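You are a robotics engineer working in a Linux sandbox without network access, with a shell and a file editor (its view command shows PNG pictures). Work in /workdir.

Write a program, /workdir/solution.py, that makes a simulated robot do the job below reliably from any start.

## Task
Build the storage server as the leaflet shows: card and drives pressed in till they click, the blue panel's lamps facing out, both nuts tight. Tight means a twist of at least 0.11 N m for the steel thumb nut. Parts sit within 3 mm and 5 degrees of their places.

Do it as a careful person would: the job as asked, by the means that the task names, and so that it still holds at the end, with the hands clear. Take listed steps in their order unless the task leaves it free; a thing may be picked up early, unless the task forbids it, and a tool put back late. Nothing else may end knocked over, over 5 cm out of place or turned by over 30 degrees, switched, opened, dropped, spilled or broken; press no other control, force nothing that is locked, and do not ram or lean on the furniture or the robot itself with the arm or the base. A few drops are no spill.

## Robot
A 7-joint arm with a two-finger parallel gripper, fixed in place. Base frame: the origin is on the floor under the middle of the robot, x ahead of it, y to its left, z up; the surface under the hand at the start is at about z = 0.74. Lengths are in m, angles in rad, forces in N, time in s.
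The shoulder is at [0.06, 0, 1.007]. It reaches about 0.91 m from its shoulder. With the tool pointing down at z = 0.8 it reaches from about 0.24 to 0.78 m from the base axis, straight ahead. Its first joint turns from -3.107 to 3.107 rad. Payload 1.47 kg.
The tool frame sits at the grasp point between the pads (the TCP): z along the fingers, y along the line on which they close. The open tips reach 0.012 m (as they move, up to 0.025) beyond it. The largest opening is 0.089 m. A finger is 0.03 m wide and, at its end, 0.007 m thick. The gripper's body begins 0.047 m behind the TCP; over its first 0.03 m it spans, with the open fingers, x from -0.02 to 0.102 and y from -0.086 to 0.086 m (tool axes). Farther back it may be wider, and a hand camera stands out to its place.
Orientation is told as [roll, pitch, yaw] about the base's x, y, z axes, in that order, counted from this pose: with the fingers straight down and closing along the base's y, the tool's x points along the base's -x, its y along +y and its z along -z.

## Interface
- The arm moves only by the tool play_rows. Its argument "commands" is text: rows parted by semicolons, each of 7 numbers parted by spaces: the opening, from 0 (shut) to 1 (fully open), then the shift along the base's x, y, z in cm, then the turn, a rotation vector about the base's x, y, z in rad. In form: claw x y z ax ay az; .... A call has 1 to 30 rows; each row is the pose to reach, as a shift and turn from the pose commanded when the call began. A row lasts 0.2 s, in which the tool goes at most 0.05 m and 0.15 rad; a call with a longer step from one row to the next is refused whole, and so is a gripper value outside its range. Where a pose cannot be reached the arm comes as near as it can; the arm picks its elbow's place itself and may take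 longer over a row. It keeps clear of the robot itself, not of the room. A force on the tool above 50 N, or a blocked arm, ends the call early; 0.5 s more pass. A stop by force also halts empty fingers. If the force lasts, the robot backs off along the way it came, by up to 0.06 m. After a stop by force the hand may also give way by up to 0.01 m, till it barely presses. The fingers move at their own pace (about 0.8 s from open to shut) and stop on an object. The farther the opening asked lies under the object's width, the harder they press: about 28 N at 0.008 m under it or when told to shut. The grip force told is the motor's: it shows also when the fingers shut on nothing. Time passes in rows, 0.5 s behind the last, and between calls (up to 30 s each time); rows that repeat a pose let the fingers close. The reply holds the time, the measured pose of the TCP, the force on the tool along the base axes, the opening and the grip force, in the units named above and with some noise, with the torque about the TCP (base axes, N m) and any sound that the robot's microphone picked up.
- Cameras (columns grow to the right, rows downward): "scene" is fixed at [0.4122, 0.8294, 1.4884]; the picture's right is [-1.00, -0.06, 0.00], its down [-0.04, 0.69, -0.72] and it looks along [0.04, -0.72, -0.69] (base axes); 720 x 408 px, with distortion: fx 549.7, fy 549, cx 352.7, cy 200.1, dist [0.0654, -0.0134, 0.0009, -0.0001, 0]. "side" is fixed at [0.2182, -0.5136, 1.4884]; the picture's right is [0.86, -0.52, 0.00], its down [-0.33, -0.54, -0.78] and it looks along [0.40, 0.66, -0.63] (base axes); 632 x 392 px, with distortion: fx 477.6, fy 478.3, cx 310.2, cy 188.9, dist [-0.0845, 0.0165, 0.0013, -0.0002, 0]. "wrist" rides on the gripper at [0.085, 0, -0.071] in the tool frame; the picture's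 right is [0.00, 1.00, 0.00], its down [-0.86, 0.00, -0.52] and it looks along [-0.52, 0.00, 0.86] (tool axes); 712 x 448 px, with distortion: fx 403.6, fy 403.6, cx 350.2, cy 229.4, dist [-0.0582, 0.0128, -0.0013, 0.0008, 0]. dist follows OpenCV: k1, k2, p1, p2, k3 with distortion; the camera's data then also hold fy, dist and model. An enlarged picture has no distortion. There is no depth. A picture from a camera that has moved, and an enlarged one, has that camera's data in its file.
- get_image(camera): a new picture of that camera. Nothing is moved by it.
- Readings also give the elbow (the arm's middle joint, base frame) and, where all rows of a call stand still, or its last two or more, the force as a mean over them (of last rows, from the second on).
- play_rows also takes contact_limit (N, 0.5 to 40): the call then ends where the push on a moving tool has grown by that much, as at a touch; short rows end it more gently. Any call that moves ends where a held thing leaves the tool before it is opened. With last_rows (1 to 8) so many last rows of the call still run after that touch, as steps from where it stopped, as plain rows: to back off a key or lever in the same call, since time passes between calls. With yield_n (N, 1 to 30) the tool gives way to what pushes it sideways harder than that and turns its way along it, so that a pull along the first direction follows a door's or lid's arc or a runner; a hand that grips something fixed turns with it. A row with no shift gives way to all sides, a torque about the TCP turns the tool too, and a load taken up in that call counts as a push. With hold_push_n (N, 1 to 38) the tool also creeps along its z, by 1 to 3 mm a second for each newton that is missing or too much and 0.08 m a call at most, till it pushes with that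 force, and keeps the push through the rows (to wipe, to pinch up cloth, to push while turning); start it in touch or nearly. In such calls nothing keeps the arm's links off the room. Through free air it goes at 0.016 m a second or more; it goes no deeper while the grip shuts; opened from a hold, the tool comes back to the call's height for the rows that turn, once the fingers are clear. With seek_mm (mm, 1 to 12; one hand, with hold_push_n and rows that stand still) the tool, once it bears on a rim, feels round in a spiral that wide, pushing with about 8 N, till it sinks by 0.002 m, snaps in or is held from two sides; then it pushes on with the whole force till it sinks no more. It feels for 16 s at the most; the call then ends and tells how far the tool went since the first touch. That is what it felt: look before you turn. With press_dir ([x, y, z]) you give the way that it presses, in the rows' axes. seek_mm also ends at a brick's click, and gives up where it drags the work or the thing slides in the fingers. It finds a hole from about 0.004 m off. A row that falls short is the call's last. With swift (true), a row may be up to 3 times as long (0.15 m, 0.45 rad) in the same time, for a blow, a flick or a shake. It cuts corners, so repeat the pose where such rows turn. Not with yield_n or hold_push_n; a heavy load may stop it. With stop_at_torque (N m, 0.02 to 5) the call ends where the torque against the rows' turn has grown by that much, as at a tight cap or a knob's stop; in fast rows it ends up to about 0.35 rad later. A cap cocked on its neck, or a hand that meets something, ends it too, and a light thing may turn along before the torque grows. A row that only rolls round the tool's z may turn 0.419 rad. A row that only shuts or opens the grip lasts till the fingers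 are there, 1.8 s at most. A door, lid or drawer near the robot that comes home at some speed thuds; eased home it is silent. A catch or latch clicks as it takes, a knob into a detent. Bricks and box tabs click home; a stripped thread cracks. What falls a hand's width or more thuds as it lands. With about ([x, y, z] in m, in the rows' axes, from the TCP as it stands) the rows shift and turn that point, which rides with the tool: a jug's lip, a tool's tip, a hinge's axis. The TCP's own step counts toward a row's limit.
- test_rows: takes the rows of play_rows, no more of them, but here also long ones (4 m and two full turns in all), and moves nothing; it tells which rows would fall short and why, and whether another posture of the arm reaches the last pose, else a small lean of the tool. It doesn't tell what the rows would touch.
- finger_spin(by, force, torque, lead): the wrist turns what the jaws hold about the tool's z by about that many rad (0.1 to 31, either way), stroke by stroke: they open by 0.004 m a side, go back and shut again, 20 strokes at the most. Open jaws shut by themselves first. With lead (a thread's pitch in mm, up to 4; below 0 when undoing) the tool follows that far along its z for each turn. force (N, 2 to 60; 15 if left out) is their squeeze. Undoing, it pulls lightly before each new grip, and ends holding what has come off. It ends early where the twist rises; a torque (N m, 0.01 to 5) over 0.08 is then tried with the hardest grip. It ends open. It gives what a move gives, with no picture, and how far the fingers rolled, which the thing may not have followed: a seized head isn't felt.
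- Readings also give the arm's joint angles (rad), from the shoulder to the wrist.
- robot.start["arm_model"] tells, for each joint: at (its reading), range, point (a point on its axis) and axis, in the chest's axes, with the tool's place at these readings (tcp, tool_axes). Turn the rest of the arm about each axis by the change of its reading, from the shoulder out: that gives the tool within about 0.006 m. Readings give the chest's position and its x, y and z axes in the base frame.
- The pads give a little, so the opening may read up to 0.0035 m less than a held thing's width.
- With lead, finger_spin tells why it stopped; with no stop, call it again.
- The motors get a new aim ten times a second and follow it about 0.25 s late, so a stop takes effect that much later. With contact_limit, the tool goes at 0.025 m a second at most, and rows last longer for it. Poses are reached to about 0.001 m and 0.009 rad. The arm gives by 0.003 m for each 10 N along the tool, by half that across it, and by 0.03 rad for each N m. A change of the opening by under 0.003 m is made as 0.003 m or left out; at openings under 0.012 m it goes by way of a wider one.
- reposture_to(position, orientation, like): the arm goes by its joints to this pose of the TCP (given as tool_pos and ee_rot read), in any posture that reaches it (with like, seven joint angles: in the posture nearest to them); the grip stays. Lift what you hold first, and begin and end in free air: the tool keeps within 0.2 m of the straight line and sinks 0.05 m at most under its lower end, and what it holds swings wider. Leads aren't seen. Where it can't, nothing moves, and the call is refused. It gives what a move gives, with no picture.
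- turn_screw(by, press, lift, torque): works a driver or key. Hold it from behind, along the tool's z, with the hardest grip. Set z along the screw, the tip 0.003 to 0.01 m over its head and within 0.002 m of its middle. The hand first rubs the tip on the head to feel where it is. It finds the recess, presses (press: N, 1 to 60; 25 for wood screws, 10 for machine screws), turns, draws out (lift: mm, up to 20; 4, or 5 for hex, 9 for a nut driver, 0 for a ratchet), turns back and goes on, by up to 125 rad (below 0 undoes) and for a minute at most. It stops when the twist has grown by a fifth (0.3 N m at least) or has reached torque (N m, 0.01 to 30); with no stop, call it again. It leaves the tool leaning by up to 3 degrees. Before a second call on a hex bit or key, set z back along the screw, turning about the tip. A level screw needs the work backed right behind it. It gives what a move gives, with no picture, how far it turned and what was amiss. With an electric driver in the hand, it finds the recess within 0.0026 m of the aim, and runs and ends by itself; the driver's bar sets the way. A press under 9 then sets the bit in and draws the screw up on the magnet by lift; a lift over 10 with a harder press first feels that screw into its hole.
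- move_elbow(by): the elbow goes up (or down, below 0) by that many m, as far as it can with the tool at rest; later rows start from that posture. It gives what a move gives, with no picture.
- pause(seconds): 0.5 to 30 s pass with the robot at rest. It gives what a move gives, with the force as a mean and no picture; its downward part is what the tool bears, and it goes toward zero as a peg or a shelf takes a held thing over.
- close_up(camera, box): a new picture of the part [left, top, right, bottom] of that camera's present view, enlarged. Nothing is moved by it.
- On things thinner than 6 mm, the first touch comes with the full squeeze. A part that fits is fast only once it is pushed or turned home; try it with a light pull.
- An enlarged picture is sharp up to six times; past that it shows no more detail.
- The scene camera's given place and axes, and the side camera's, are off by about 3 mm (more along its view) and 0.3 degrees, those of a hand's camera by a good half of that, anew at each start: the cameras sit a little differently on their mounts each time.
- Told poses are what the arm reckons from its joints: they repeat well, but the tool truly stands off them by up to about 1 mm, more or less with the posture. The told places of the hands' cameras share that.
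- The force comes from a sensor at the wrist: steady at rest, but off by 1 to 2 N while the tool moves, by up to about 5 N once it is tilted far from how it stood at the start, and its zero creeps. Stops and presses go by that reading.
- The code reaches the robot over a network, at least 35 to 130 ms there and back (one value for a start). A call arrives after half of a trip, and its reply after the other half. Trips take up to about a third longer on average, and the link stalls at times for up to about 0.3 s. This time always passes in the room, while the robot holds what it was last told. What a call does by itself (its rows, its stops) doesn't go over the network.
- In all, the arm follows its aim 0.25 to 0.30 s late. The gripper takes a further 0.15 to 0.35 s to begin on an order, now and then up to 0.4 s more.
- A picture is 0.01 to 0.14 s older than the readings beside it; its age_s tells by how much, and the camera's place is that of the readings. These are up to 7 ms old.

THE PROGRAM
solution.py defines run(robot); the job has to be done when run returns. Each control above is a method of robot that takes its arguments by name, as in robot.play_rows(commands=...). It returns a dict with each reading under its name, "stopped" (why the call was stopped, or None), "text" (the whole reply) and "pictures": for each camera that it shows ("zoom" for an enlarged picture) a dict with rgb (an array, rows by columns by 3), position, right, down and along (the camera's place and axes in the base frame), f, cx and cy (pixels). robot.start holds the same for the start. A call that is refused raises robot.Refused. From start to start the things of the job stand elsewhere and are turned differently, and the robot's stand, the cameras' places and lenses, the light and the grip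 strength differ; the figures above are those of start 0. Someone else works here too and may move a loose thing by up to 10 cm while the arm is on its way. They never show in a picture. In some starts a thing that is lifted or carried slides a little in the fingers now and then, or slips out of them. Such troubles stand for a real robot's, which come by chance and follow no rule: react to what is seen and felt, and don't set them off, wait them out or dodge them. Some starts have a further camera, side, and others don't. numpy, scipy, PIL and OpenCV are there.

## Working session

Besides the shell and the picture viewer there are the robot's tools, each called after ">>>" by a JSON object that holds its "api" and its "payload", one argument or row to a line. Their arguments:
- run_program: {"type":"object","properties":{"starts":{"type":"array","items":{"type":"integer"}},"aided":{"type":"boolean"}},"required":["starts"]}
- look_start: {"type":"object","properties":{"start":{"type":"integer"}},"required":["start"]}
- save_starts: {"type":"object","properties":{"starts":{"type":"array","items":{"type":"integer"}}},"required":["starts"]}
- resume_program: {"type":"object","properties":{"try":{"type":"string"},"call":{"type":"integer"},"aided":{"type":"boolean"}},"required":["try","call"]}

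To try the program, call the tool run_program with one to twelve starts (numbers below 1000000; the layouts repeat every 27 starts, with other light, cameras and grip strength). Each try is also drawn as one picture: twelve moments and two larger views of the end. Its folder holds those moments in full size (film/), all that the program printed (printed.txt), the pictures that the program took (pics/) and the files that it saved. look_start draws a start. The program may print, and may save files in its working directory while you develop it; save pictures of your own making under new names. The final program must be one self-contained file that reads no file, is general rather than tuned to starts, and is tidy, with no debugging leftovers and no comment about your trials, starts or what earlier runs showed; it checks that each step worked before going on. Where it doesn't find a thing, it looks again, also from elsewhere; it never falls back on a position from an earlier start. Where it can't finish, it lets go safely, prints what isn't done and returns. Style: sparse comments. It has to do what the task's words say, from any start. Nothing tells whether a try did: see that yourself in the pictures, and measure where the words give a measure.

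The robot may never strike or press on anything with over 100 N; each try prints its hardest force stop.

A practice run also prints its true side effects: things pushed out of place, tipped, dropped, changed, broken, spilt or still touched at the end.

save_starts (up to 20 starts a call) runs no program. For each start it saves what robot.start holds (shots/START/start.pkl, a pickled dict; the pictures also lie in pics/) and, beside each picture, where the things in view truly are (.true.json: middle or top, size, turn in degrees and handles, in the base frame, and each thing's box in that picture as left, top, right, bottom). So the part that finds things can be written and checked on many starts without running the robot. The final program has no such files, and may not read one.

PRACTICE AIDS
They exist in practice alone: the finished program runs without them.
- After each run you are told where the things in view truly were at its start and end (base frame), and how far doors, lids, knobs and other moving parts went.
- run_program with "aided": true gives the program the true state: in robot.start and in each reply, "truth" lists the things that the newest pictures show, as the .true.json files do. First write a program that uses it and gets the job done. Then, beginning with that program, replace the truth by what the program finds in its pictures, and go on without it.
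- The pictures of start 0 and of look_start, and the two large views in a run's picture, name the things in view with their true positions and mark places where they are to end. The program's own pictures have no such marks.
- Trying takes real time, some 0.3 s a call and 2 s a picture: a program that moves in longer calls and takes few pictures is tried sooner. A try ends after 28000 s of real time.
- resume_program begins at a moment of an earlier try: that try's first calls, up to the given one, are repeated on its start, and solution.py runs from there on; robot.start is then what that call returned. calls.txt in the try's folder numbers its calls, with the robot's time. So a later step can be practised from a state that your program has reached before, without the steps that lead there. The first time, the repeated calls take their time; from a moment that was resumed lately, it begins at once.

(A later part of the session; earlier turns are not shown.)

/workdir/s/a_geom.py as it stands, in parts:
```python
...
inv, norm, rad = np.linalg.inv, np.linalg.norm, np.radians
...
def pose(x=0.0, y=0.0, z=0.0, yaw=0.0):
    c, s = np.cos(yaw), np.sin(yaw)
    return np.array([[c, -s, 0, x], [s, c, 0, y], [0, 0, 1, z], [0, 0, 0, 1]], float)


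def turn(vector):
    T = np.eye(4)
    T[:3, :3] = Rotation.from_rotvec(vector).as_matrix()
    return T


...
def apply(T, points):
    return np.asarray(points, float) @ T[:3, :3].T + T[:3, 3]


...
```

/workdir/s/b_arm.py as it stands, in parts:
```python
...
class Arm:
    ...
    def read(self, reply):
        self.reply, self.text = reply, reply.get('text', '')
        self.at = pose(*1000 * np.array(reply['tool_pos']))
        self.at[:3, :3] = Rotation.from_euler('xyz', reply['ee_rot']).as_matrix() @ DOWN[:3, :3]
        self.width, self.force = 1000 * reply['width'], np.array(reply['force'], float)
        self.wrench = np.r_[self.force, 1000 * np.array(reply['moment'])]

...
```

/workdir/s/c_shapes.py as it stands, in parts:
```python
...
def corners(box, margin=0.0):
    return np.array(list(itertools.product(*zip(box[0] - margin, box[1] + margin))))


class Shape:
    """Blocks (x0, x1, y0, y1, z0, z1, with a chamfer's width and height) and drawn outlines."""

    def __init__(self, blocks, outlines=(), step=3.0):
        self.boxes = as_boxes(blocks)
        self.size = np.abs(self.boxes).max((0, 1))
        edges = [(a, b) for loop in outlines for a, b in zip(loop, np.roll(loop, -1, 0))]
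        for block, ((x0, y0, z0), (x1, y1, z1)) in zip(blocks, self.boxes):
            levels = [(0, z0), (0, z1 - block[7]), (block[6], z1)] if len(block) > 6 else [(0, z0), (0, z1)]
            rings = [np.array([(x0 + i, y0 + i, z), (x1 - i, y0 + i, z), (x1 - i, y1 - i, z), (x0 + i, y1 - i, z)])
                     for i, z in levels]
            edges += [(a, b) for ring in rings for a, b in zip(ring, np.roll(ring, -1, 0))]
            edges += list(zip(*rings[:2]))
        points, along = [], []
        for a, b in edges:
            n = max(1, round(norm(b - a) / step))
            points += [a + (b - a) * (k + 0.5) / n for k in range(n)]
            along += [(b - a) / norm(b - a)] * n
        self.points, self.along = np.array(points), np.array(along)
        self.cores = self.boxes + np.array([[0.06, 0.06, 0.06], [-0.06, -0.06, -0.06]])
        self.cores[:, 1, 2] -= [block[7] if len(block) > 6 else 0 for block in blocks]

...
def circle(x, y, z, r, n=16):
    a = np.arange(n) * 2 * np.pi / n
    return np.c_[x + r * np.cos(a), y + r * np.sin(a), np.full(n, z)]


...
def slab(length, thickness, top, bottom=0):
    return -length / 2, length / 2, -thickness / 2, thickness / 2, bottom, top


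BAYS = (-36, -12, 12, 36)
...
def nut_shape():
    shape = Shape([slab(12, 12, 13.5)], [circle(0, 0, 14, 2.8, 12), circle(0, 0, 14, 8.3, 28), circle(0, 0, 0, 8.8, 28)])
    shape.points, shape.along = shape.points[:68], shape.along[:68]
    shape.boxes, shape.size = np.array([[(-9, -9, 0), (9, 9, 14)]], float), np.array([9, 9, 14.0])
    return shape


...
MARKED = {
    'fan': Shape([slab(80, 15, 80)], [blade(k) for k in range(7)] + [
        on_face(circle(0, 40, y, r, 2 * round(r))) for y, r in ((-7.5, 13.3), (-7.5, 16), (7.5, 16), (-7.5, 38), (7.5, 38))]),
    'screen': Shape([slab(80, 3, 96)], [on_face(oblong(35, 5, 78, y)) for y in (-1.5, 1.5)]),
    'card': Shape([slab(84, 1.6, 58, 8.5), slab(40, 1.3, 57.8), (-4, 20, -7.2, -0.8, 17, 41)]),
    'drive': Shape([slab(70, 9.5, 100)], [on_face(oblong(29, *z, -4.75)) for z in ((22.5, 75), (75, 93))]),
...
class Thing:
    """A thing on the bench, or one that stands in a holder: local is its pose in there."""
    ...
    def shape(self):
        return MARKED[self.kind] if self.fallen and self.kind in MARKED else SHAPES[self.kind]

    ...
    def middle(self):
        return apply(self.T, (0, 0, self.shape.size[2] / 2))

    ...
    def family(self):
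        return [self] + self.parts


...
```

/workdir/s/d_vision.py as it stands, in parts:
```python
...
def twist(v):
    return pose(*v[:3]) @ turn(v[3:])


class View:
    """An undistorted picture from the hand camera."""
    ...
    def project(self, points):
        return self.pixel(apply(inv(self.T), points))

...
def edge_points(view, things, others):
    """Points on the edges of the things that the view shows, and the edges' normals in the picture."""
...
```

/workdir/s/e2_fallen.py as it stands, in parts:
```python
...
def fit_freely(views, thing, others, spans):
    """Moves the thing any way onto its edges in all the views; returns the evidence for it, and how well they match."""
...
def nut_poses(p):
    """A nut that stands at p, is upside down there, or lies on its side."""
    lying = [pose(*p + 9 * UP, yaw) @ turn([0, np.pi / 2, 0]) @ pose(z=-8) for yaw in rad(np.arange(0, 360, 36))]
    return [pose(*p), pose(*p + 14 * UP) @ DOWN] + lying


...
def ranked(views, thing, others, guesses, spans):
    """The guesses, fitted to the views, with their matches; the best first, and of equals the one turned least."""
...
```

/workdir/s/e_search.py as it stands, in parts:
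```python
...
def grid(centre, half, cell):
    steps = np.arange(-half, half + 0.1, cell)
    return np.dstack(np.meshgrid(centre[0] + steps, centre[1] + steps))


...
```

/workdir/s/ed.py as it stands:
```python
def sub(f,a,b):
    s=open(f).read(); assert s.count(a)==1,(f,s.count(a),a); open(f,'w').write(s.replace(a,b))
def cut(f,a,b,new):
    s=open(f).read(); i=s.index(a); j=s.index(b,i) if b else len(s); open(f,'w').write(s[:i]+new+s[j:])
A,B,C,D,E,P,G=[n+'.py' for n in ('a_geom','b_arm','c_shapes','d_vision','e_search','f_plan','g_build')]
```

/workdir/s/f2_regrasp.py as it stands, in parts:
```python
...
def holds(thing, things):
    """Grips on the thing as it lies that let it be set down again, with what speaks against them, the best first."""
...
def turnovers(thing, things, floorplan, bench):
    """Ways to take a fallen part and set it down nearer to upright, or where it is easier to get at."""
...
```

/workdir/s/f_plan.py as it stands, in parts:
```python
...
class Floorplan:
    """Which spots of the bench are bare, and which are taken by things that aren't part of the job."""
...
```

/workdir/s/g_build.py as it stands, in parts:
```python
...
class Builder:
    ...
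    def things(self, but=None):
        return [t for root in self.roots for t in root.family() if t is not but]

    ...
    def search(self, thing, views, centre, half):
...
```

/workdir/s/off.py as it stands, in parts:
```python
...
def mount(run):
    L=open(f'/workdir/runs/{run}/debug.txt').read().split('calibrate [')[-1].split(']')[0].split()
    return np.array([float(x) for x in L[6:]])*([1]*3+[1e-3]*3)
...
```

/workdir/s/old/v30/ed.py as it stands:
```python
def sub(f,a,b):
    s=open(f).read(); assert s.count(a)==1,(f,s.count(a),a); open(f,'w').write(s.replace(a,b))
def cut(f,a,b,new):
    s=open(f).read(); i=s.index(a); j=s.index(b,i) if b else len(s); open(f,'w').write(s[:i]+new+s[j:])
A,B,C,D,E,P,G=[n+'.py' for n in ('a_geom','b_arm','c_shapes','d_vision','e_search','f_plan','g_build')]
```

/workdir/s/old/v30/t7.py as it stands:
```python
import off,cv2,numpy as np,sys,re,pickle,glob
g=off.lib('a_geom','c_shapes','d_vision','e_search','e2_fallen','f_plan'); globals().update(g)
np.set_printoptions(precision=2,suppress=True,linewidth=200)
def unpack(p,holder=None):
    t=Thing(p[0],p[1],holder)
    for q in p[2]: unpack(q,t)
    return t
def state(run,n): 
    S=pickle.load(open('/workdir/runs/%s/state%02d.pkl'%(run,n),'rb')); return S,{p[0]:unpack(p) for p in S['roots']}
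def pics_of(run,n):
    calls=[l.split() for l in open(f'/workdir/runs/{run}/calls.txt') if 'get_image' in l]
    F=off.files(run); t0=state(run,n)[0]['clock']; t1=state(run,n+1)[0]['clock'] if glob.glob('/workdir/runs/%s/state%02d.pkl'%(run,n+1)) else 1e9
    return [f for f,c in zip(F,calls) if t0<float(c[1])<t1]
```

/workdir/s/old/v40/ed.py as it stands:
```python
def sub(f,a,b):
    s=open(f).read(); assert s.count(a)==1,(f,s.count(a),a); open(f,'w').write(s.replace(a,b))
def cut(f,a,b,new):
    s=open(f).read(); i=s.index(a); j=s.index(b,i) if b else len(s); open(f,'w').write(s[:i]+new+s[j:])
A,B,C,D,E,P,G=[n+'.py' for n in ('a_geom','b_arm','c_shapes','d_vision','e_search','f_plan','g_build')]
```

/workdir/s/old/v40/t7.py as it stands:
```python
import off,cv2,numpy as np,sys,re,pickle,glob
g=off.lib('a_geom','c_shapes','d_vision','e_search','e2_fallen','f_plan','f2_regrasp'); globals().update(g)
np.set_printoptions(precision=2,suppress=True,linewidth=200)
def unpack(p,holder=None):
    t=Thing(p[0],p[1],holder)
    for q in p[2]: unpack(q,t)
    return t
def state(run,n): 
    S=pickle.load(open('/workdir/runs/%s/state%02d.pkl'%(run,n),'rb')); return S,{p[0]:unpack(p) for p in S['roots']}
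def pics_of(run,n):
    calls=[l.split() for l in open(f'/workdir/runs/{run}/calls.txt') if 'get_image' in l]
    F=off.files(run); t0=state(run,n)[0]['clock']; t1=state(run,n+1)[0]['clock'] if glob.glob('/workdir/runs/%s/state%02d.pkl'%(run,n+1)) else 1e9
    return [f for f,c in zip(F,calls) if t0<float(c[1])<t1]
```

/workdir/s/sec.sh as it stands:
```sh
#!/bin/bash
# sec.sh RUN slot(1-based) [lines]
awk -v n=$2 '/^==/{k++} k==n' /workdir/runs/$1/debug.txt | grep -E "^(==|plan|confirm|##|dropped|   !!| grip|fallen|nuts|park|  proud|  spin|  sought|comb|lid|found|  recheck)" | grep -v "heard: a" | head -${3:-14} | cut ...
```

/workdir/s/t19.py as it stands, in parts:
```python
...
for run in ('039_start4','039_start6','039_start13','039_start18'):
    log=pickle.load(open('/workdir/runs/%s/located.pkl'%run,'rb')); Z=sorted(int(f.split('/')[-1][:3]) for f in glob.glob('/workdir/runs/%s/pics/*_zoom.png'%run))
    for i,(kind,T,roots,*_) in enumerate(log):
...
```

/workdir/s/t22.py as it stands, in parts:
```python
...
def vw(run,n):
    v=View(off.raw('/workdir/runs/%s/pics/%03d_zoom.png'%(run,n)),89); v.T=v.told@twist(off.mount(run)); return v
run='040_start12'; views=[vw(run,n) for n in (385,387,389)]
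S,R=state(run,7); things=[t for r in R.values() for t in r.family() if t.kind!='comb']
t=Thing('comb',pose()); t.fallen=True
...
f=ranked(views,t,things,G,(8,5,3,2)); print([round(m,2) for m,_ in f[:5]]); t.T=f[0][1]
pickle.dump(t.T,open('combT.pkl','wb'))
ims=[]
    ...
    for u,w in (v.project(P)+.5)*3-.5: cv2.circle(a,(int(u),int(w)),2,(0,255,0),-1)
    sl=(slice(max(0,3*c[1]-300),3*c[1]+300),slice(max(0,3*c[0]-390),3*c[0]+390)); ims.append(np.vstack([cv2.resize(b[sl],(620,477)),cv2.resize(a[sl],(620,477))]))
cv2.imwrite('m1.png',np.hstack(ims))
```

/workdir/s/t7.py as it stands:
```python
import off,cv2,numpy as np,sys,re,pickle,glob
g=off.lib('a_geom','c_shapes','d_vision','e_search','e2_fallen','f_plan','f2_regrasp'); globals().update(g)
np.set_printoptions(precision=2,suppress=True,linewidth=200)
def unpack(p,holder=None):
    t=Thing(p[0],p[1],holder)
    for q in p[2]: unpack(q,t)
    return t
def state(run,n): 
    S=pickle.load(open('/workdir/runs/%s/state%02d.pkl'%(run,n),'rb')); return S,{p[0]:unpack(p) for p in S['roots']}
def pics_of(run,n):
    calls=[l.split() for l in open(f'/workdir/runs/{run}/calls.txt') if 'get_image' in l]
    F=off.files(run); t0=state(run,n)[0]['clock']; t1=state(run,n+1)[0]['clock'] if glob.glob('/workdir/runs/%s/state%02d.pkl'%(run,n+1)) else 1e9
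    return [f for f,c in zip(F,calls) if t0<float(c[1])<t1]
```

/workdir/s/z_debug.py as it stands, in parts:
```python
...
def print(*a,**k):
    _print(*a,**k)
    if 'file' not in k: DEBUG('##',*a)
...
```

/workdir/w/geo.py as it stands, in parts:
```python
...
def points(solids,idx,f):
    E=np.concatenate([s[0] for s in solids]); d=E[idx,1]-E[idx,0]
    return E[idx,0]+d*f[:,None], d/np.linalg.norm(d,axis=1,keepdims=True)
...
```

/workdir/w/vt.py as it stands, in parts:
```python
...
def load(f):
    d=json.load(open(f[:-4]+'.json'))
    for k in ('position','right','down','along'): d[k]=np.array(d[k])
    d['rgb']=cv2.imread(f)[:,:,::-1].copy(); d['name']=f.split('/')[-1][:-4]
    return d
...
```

View /workdir/s/m1.png

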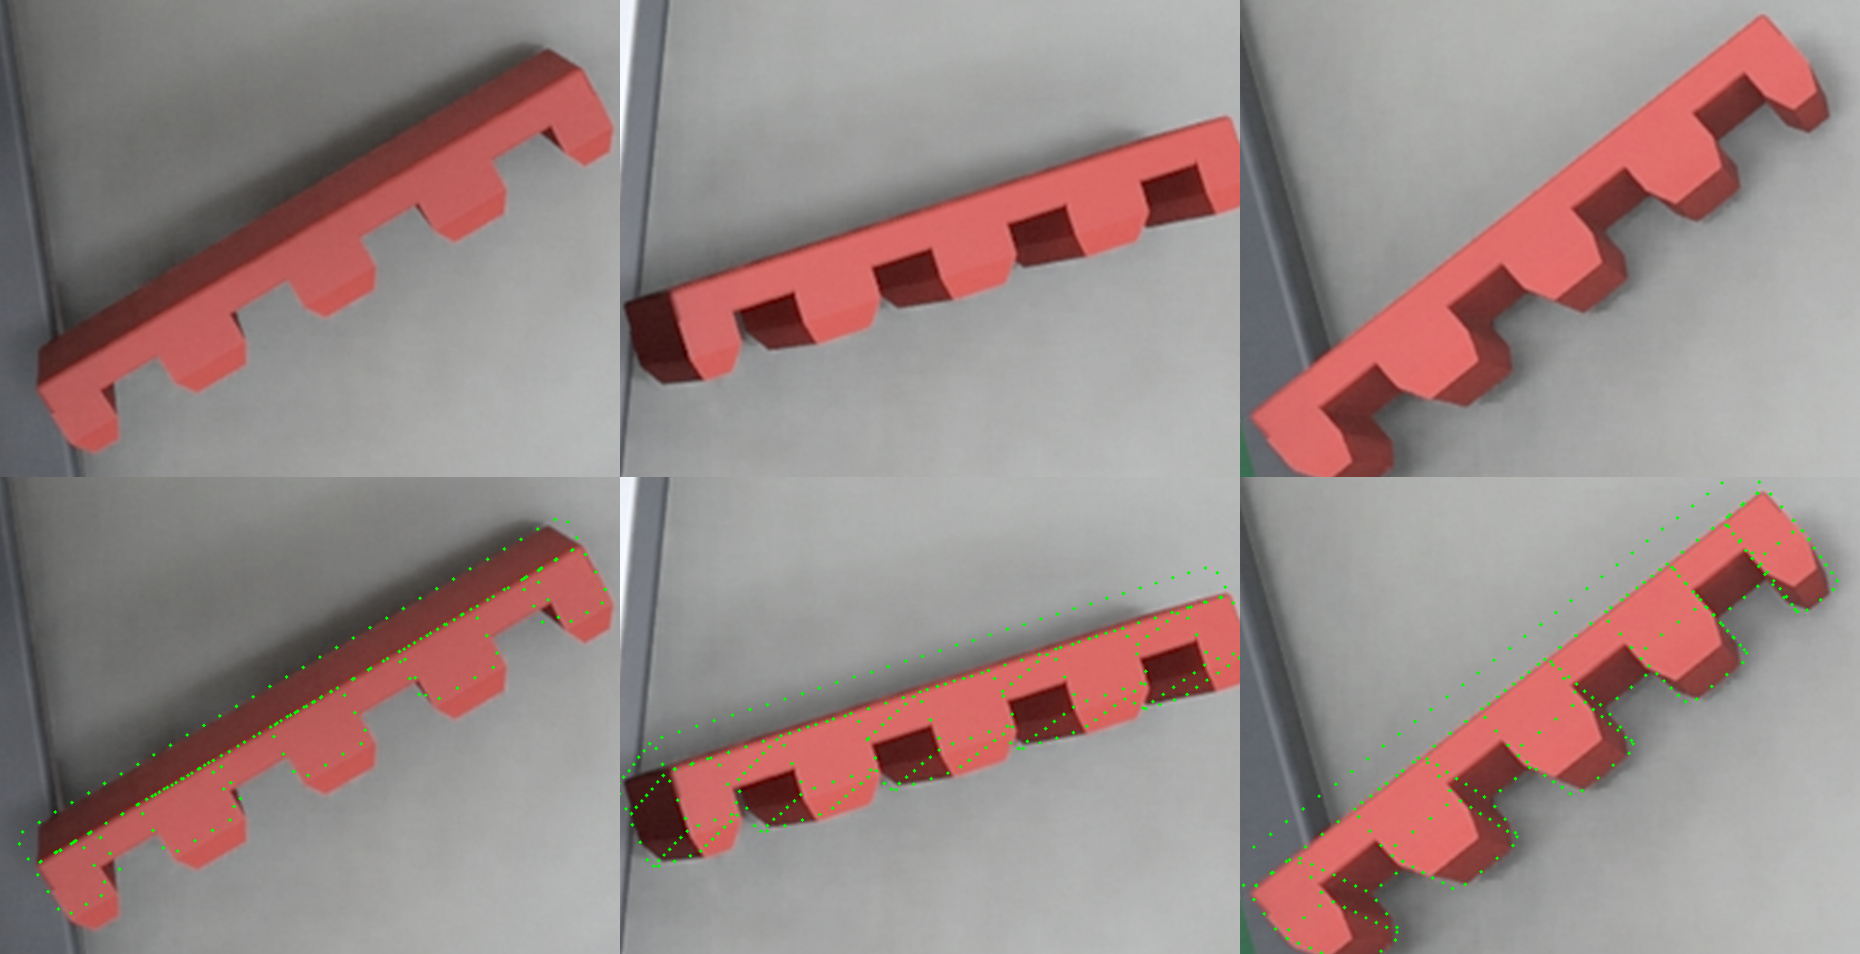

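```bash
cd /workdir/s; python3 - <<'E'
exec(open('ed.py').read())
sub(C,'''    """Blocks (x0, x1, y0, y1, z0, z1, with a chamfer's width and height) and drawn outlines."""

    def __init__(self, blocks, outlines=(), step=3.0):''','''    """Blocks (x0, x1, y0, y1, z0, z1, with a chamfer's width and height) and drawn outlines."""

    def __init__(self, blocks, outlines=(), step=3.0, edged=True):''')
sub(C,"""        edges = [(a, b) for loop in outlines for a, b in zip(loop, np.roll(loop, -1, 0))]
        for block, ((x0, y0, z0), (x1, y1, z1)) in zip(blocks, self.boxes):""","""        edges = [edge for loop in outlines for edge in zip(loop, np.roll(loop, -1, 0) if len(loop) > 2 else loop[1:])]
        for block, ((x0, y0, z0), (x1, y1, z1)) in zip(blocks if edged else (), self.boxes):""")
sub(C,"""circle(0, 0, 0, 8.8, 28)])
    shape.points, shape.along = shape.points[:68], shape.along[:68]
""","""circle(0, 0, 0, 8.8, 28)], edged=False)
""")
E
cat > t23.py <<'E'
exec(open('t22.py').read().split("z=unit")[0])
def comb(L=50,gap=5.3,sp=9.3,h=4,w=2,wy=2,W=11,H=15):
    ends=[-L]+[x+s*gap for x in BAYS for s in (-1,1)]+[L]; teeth=list(zip(ends[::2],ends[1::2]))
    blocks=[slab(2*L,2*W,H,sp)]+[(a,b,-W,W,h,sp) for a,b in teeth]+[(a+w,b-w,wy-W,W-wy,0,h) for a,b in teeth]
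    pr=np.array([p for a,b in teeth for p in ((a,W,sp),(a,W,h),(a+w,W-wy,0),(b-w,W-wy,0),(b,W,h),(b,W,sp))]); pr[[0,-1],2]=H
    faces=[pr,pr*(1,-1,1)]
    return Shape(blocks,faces+list(np.stack(faces,1)),step=2.5,edged=False)
P=dict(L=50,gap=5.3,sp=9.3,h=4,w=2,wy=2,W=11,H=15); MARKED['comb']=comb(**P)
T0=pickle.load(open('combT.pkl','rb')); G=[T0@pose(0,y,z)@turn([a,0,0]) for y in (-3,0,3) for z in (-5,-2,0) for a in (-.3,-.15,0,.15,.3)]
f=ranked(views,t,things,G,(8,5,3,2)); print([round(m,2) for m,_ in f[:5]]); t.T=f[0][1]
def score(P):
    MARKED['comb']=comb(**P); T=t.T; m=fit_freely(views,t,things,(3,2,2))[1]; Q=t.T; t.T=T; return m,Q
best=score(P)[0]
for step in (.6,.3,.3,.15):
    for k in P:
        if k=='W': continue
        for d in (step,-step):
            Q={**P,k:P[k]+d}; m,T=score(Q)
            if m>best: best,P,t.T=m,Q,T
print(best,{k:round(v,2) for k,v in P.items()}); MARKED['comb']=comb(**P)
exec('ims=[]'+open('t22.py').read().split('ims=[]')[1].replace('np.vstack([cv2.resize(b[sl],(620,477)),cv2.resize(a[sl],(620,477))])','cv2.resize(a[sl],(500,385))'))
E
python3 t23.py
```

```text
[np.float64(0.47), np.float64(0.47), np.float64(0.46), np.float64(0.46), np.float64(0.46)]
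0.4792554401621516 {'L': 50, 'gap': 5.3, 'sp': 9.3, 'h': 4.3, 'w': 2, 'wy': 2, 'W': 11, 'H': 15}
```

View /workdir/s/m1.png

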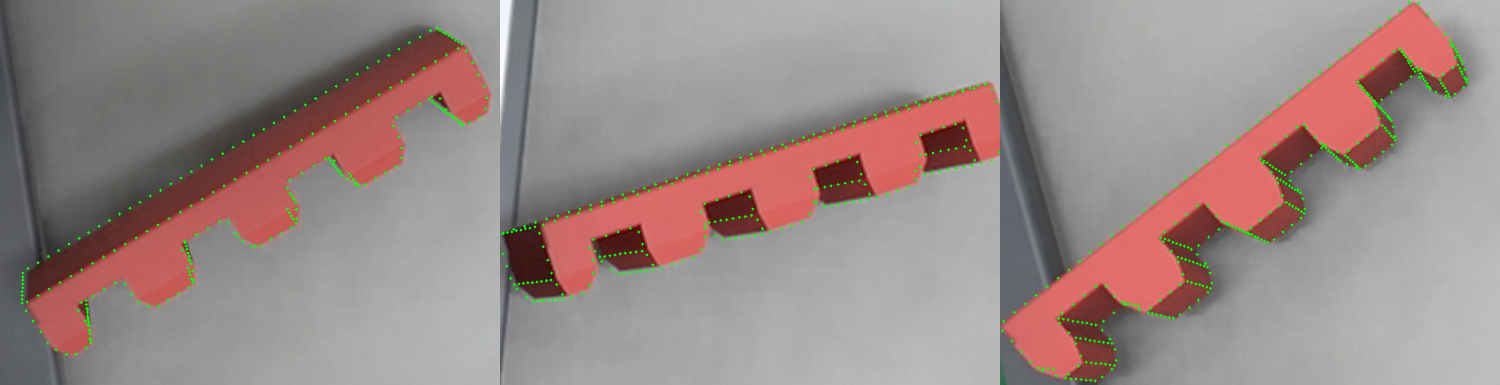

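```bash
cd /workdir; grep -n -B3 -A1 "move stopped" runs/040_start10/debug.txt | cut -c1-260; awk '/^==/{k++} k==14' runs/040_start10/debug.txt | grep -A1 "^plan" | cut -c1-200; for s in 2 3 25; do for n in 8 13 14 15; do s/sec.sh 040_start$s $n 30 150 | grep -E "^(==|dropped|confirm|plan|##)" | grep -v "slipped\|sticks" | head -9; done; done | sed -E 's/\), \(.*\]\)\)\]//; s/tool.*//' | tr '\n' ';' | sed 's/==/\n==/g' | cut -c1-600
```

```text
211-roomiest 140.0
212-plan 44 18 tool [ 0.87 -0.01 -0.49] (([  0. ,   0. ,   1. , 744.8]), ([[   0.43,    0.25,   -0.87],
213-       [ -18.96, -435.5 ,  769.31]]))
214:## move stopped [ -65. -426.  806.] [ -65. -425.  791.]
215-fallen nut [  -2. -426.  739.] [(0.46, ([   5., -426.,  747.])), (0.33, ([-261., -246.,  739.])), (0.25, ([-180., -486.,  745.])), (0.2, ([-198., -432.,  744.]))]
plan 64 14.0 tool [ 0.01 -0.5  -0.86] (([ -1. ,  -0. ,   0. , 747.9]), ([[  -0.  ,   -0.5 ,   -0.87],
       [  -3.33, -422.48,  770.63]]))
--
plan 44 18 tool [ 0.87 -0.01 -0.49] (([  0. ,   0. ,   1. , 744.8]), ([[   0.43,    0.25,   -0.87],
       [ -18.96, -435.5 ,  769.31]]))
--
plan 46 18 tool [ 0.45 -0.   -0.89] (([  0.,   0.,   1., 744.]), ([[   0.87,   -0.  ,   -0.5 ],
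       [ -24.72, -426.39,  765.39]]))

== comb 537.0;dropped comb row 25 of 34;confirm [(0.44, ([-0.09,  0.05,  1.  ]) [478.  278.;plan 15 22.0 ;confirm [(0.43, ([ 0.  , -0.03,  1.  ]) [312.9 51;
== lid 947.0;dropped lid row 22 of 26;confirm [(0.53, ([ 0.07, -0.  ,  1.  ]) [601.9 21;plan 13 13.6 ;confirm [(0.6, ([ 0., -0.,  1.]) [494.8  -3.9 752.7];
== nut 1123.9;dropped nut row 3 of 17;confirm [(0.59, ([ 0.06, -0.  ,  1.  ]) [460.2 13;
== nut 1382.5;dropped nut row 10 of 29;confirm [(0.59, ([-0.06,  0.02,  1.  ]) [492.4 223.8 746;## swing [ 463.  271. 1029.] [427. 226. 783.];## the server is built;## END 15 1682.0;
== comb 496.2;dropped comb row 4 of 17;confirm [(0.49, ([ 0.  , -0.02,  1.  ]) [511.1 13;
== lid 863.0;dropped lid row 12 of 20;confirm [(0.54, ([-0.85,  0.07,  0.52]) [600.8 -3;plan 14 13.6 ;confirm [(0.61, ([0., 0., 1.]) [ 463.3 -116.8  752.9];
== nut 1052.5;dropped nut row 11 of 29;confirm [(0.59, ([-0.04,  0.02,  1.  ]) [531.7  69.4 74;
== nut 1310.3;dropped nut row 5 of 14;confirm [(0.57, ([-0.03,  0.02,  1.  ]) [535.6   0;## the server is built;## END 15 1554.3;
== comb 553.6;dropped comb row 27 of 36;confirm [(0.32, ([ 0.71,  0.71, -0.01]) [ 270.3 -52;confirm [(0.32, ([-0.02, -0.2 ,  0.98]) [-219.6 -497;confirm [(0.33, ([-0., -0.,  1.]) [-421.8 -471.4  755.6];## FAILED the comb is not to be found;
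== lid 1196.5;dropped lid row 6 of 30;confirm [(0.6, ([-0.  ,  0.01,  1.  ]) [ -34.2 -45;## FAILED the lid does not go into its place;
== nut 1409.1;dropped nut row 20 of 27;confirm [(0.57, ([-0.01,  0.05,  1.  ]) [ 249.1 -471;## swing [ 338. -472. 1029.] [ 250. -381.  780.];## the nut is not fully home;## swing [ 295. -496. 1029.] [ 297. -501.  920.];confirm [(0.36, ([-1.  ,  0.01,  0.03]) [ 283.8 -44;plan 42 18 ;
== nut 2021.9;## swing [ 163. -438. 1069.] [ 163. -438. 1069.];dropped nut row 20 of 30;confirm [(0.34, ([-0.99, -0.01, -0.12]) [ 296.1 -481;## FAILED the nut cannot be taken up as it lies;## the server is built;## END 15 2098.2;
```

```bash
cd /workdir/s; cat > t24.py <<'E'
exec(open('t7.py').read())
import time
def load(run,i):
    kind,T,roots,bench,fo,un,org=pickle.load(open('/workdir/runs/%s/located.pkl'%run,'rb'))[i]
    fp=Floorplan.__new__(Floorplan); fp.xy=grid(org+560,560,2.5); sh=fp.xy.shape[:2]
    fp.foreign,fp.unseen=[np.unpackbits(a)[:sh[0]*sh[1]].reshape(sh)>0 for a in (fo,un)]
    fp.relief=bench+np.minimum(4*cv2.distanceTransform(fp.foreign.astype(np.uint8),cv2.DIST_L2,3),300)
    t=Thing(kind,T); t.fallen=True
    return t,[x for p in roots for x in unpack(p).family()]+[Thing('bench',pose(z=bench))],fp,bench
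g['DEBUG']=lambda *a:None
def topview(t,things,fp,half=130,s=2):
    im=np.full((2*half*s,2*half*s,3),255,np.uint8); c=t.middle[:2]
    B=[(apply(x.T,corners(b)),x is t) for x in things+[t] if x.kind!='bench' for b in x.shape.boxes]
    for P,me in sorted(B,key=lambda e:e[0][:,2].max()+1000*e[1]):
        v=int(np.clip(220-(P[:,2].max()-740)*1.4,0,255)); cv2.fillConvexPoly(im,cv2.convexHull((((P[:,:2]-c)*(1,-1)+half)*s).astype(np.int32)),(0,0,255) if me else (v,v,v))
    return im
if __name__=='__main__' or 1:
  if sys.argv[1:]:
    ims=[]
    for a in sys.argv[1:]:
        run,i=a.split(':'); t,things,fp,bench=load(run,int(i)); t0=time.time()
        H=holds(t,things); Pl=sorted(turnovers(t,things,fp,bench),key=lambda p:p.cost)
        print(a,t.kind,t.T[2].round(2),'holds',len(H),'plans',[round(p.cost) if p.cost<1e9 else None for p in Pl[:3]],round(time.time()-t0,1)); ims.append(topview(t,things,fp))
    cv2.imwrite('m1.png',np.hstack(ims))
E
python3 t24.py 040_start25:-1 040_start25:-2 040_start25:2 2>&1 | tail; ls ../runs/040_start25/pics/*zoom.png | tail -3
```

```text
040_start25:-1 nut [ -0.99  -0.01  -0.12 748.89] holds 0 plans [] 11.1
040_start25:-2 nut [ -0.99   0.01  -0.11 748.76] holds 0 plans [] 12.1
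040_start25:2 lid [ -0.     0.01   1.   739.13] holds 64 plans [13, 13, 13] 24.3
../runs/040_start25/pics/982_zoom.png
../runs/040_start25/pics/984_zoom.png
../runs/040_start25/pics/986_zoom.png
```

View /workdir/s/m1.png

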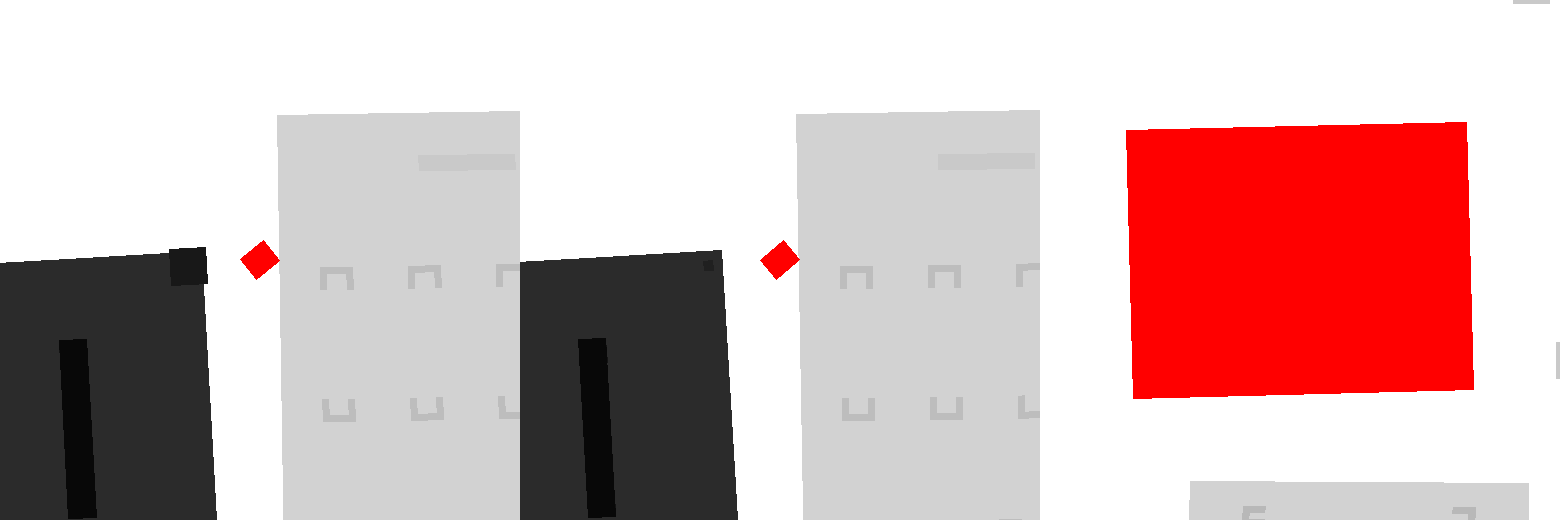

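```bash
cd /workdir; python3 - <<'E'
import glob,re
out=[];n=0
for f in sorted(glob.glob('runs/0[234]*/debug.txt')):
    t=open(f).read(); 
    if not re.search('lowered',t): continue
    n+=1; o=[]
    for sec in t.split('\n==')[1:]:
        if 'dropped' in sec or 'slipped' in sec: 
            if 'dropped' not in sec: o.append('LOST '+sec.split()[0])
            continue
        m=re.findall(r'lowered (\w+).*? (\d+\.\d) release (\d+\.?\d*)',sec)
        fe=re.findall(r'felt (\d+\.\d)',sec)
        if m and float(m[-1][1])-float(m[-1][2])>2 and m[-1][0]!='drive' or m and m[-1][0]=='drive' and float(m[-1][1])-float(m[-1][2])>6.5: o.append('%s %.1f'%(m[-1][0],float(m[-1][1])-float(m[-1][2])))
    if o: out.append(f.split('/')[1].replace('_start',':')+' '+', '.join(o))
print(n); print(' | '.join(out))
E
```

```text
38
024:120 LOST screen | 024:122 LOST nut | 027:149 LOST comb | 027:156 LOST lid | 029:166 nut 4.8, nut 4.9 | 029:167 LOST comb | 029:168 nut 4.7, nut 5.1 | 029:170 nut 4.5, nut 4.7 | 029:171 drive 7.6, nut 4.4, nut 4.6 | 029:175 LOST card | 029:178 drive 8.5, lid 4.3, nut 4.8, nut 4.2 | 029:180 nut 4.6, LOST nut | 029:181 drive 9.4, LOST comb | 029:184 nut 4.5, nut 4.8 | 029:185 nut 4.8, nut 4.4 | 029:186 nut 5.0, nut 4.5 | 038:167 LOST lid, nut 5.3, nut 5.2 | 040:14 drive 24.0 | 040:3 drive 6.6
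```

```bash
cd /workdir/s; cat > t25.py <<'E'
sys_argv=[]; import sys; sys.argv=sys.argv[:1]
exec(open('t24.py').read())
def vw(run,n):
    v=View(off.raw('/workdir/runs/%s/pics/%03d_zoom.png'%(run,n)),89); v.T=v.told@twist(off.mount(run)); return v
def zooms(run):
    "for each confirm line: its three zoom numbers and the middle found"
    Z=sorted(int(f.split('/')[-1].split('_')[0]) for f in glob.glob('/workdir/runs/%s/pics/*_zoom.png'%run)); out=[]; kind=None
    for l in open('/workdir/runs/%s/debug.txt'%run):
        if l.startswith('fallen'): kind=l.split()[1]
        if l.startswith('confirm'): out.append((kind,Z[3*len(out):3*len(out)+3],np.array(l.split('[')[-1].strip().strip(']').split(),float),l[8:46]))
    return out
CASES=[]
for run,near in (('040_start10',(222,-420)),('040_start10',(-2,-426)),('040_start25',(296,-481)),('040_start12',(623,136)),('040_start12',(532,68)),('040_start2',(492,224))):
    k,Z,p,l=[z for z in zooms(run) if z[0]=='nut' and norm(z[2][:2]-near)<4][0]; CASES.append((run,Z,p,l))
def show():
  ims=[]
  for run,Z,p,l in CASES:
    views=[vw(run,n) for n in Z]; _,things,fp,bench=load(run,-1); things=things[:-1]; t=Thing('nut',pose()); t.fallen=True
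    f=ranked(views,t,things,nut_poses(np.r_[p[:2],p[2]-8]),(8,5,3,2)); t.T=f[0][1]; print(run,l,[round(float(m),2) for m,_ in f[:4]],t.T[2].round(2)); col=[]
    for v in views:
        c=v.project(t.middle).round().astype(int); b=cv2.resize((255*(cv2.getRectSubPix(v.rgb,(84,84),(float(c[0]),float(c[1])))[:,:,::-1]/255.)**.7).astype(np.uint8),None,fx=3.6,fy=3.6,interpolation=cv2.INTER_CUBIC)
        P,n=edge_points(v,[t],things)
        for u,w in (v.project(P)-c+42)*3.6-.5: cv2.circle(b,(int(u),int(w)),1,(0,255,0),-1)
        col.append(b)
    ims.append(np.vstack(col))
  cv2.imwrite('m1.png',np.hstack(ims))
show()
E
python3 t25.py
```

```text
040_start10 [(0.45, ([-1.  , -0.  ,  0.08])), (0.4 [0.43, 0.35, 0.35, 0.36] [ -1.    -0.     0.07 747.5 ]
040_start10 [(0.41, ([-1.  , -0.01, -0.01])), (0.4 [0.42, 0.36, 0.34, 0.32] [ -1.     0.    -0.01 747.56]
040_start25 [(0.33, ([-0.99,  0.01, -0.11])), (0.3 [0.32, 0.31, 0.3, 0.28] [ -0.02   0.04   1.   739.27]
040_start12 [(0.29, ([-1.  , -0.  ,  0.03])), (0.2 [0.34, 0.33, 0.33, 0.31] [ -0.99   0.     0.12 749.22]
040_start12 [(0.31, ([-0.23, -0.01,  0.97])), (0.3 [0.31, 0.31, 0.26, 0.25] [  0.05   0.04  -1.   757.19]
040_start2 [(0.59, ([-0.06,  0.02,  1.  ])), (0.5 [0.58, 0.32, 0.29, 0.29] [ -0.05  -0.02   1.   739.24]
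```

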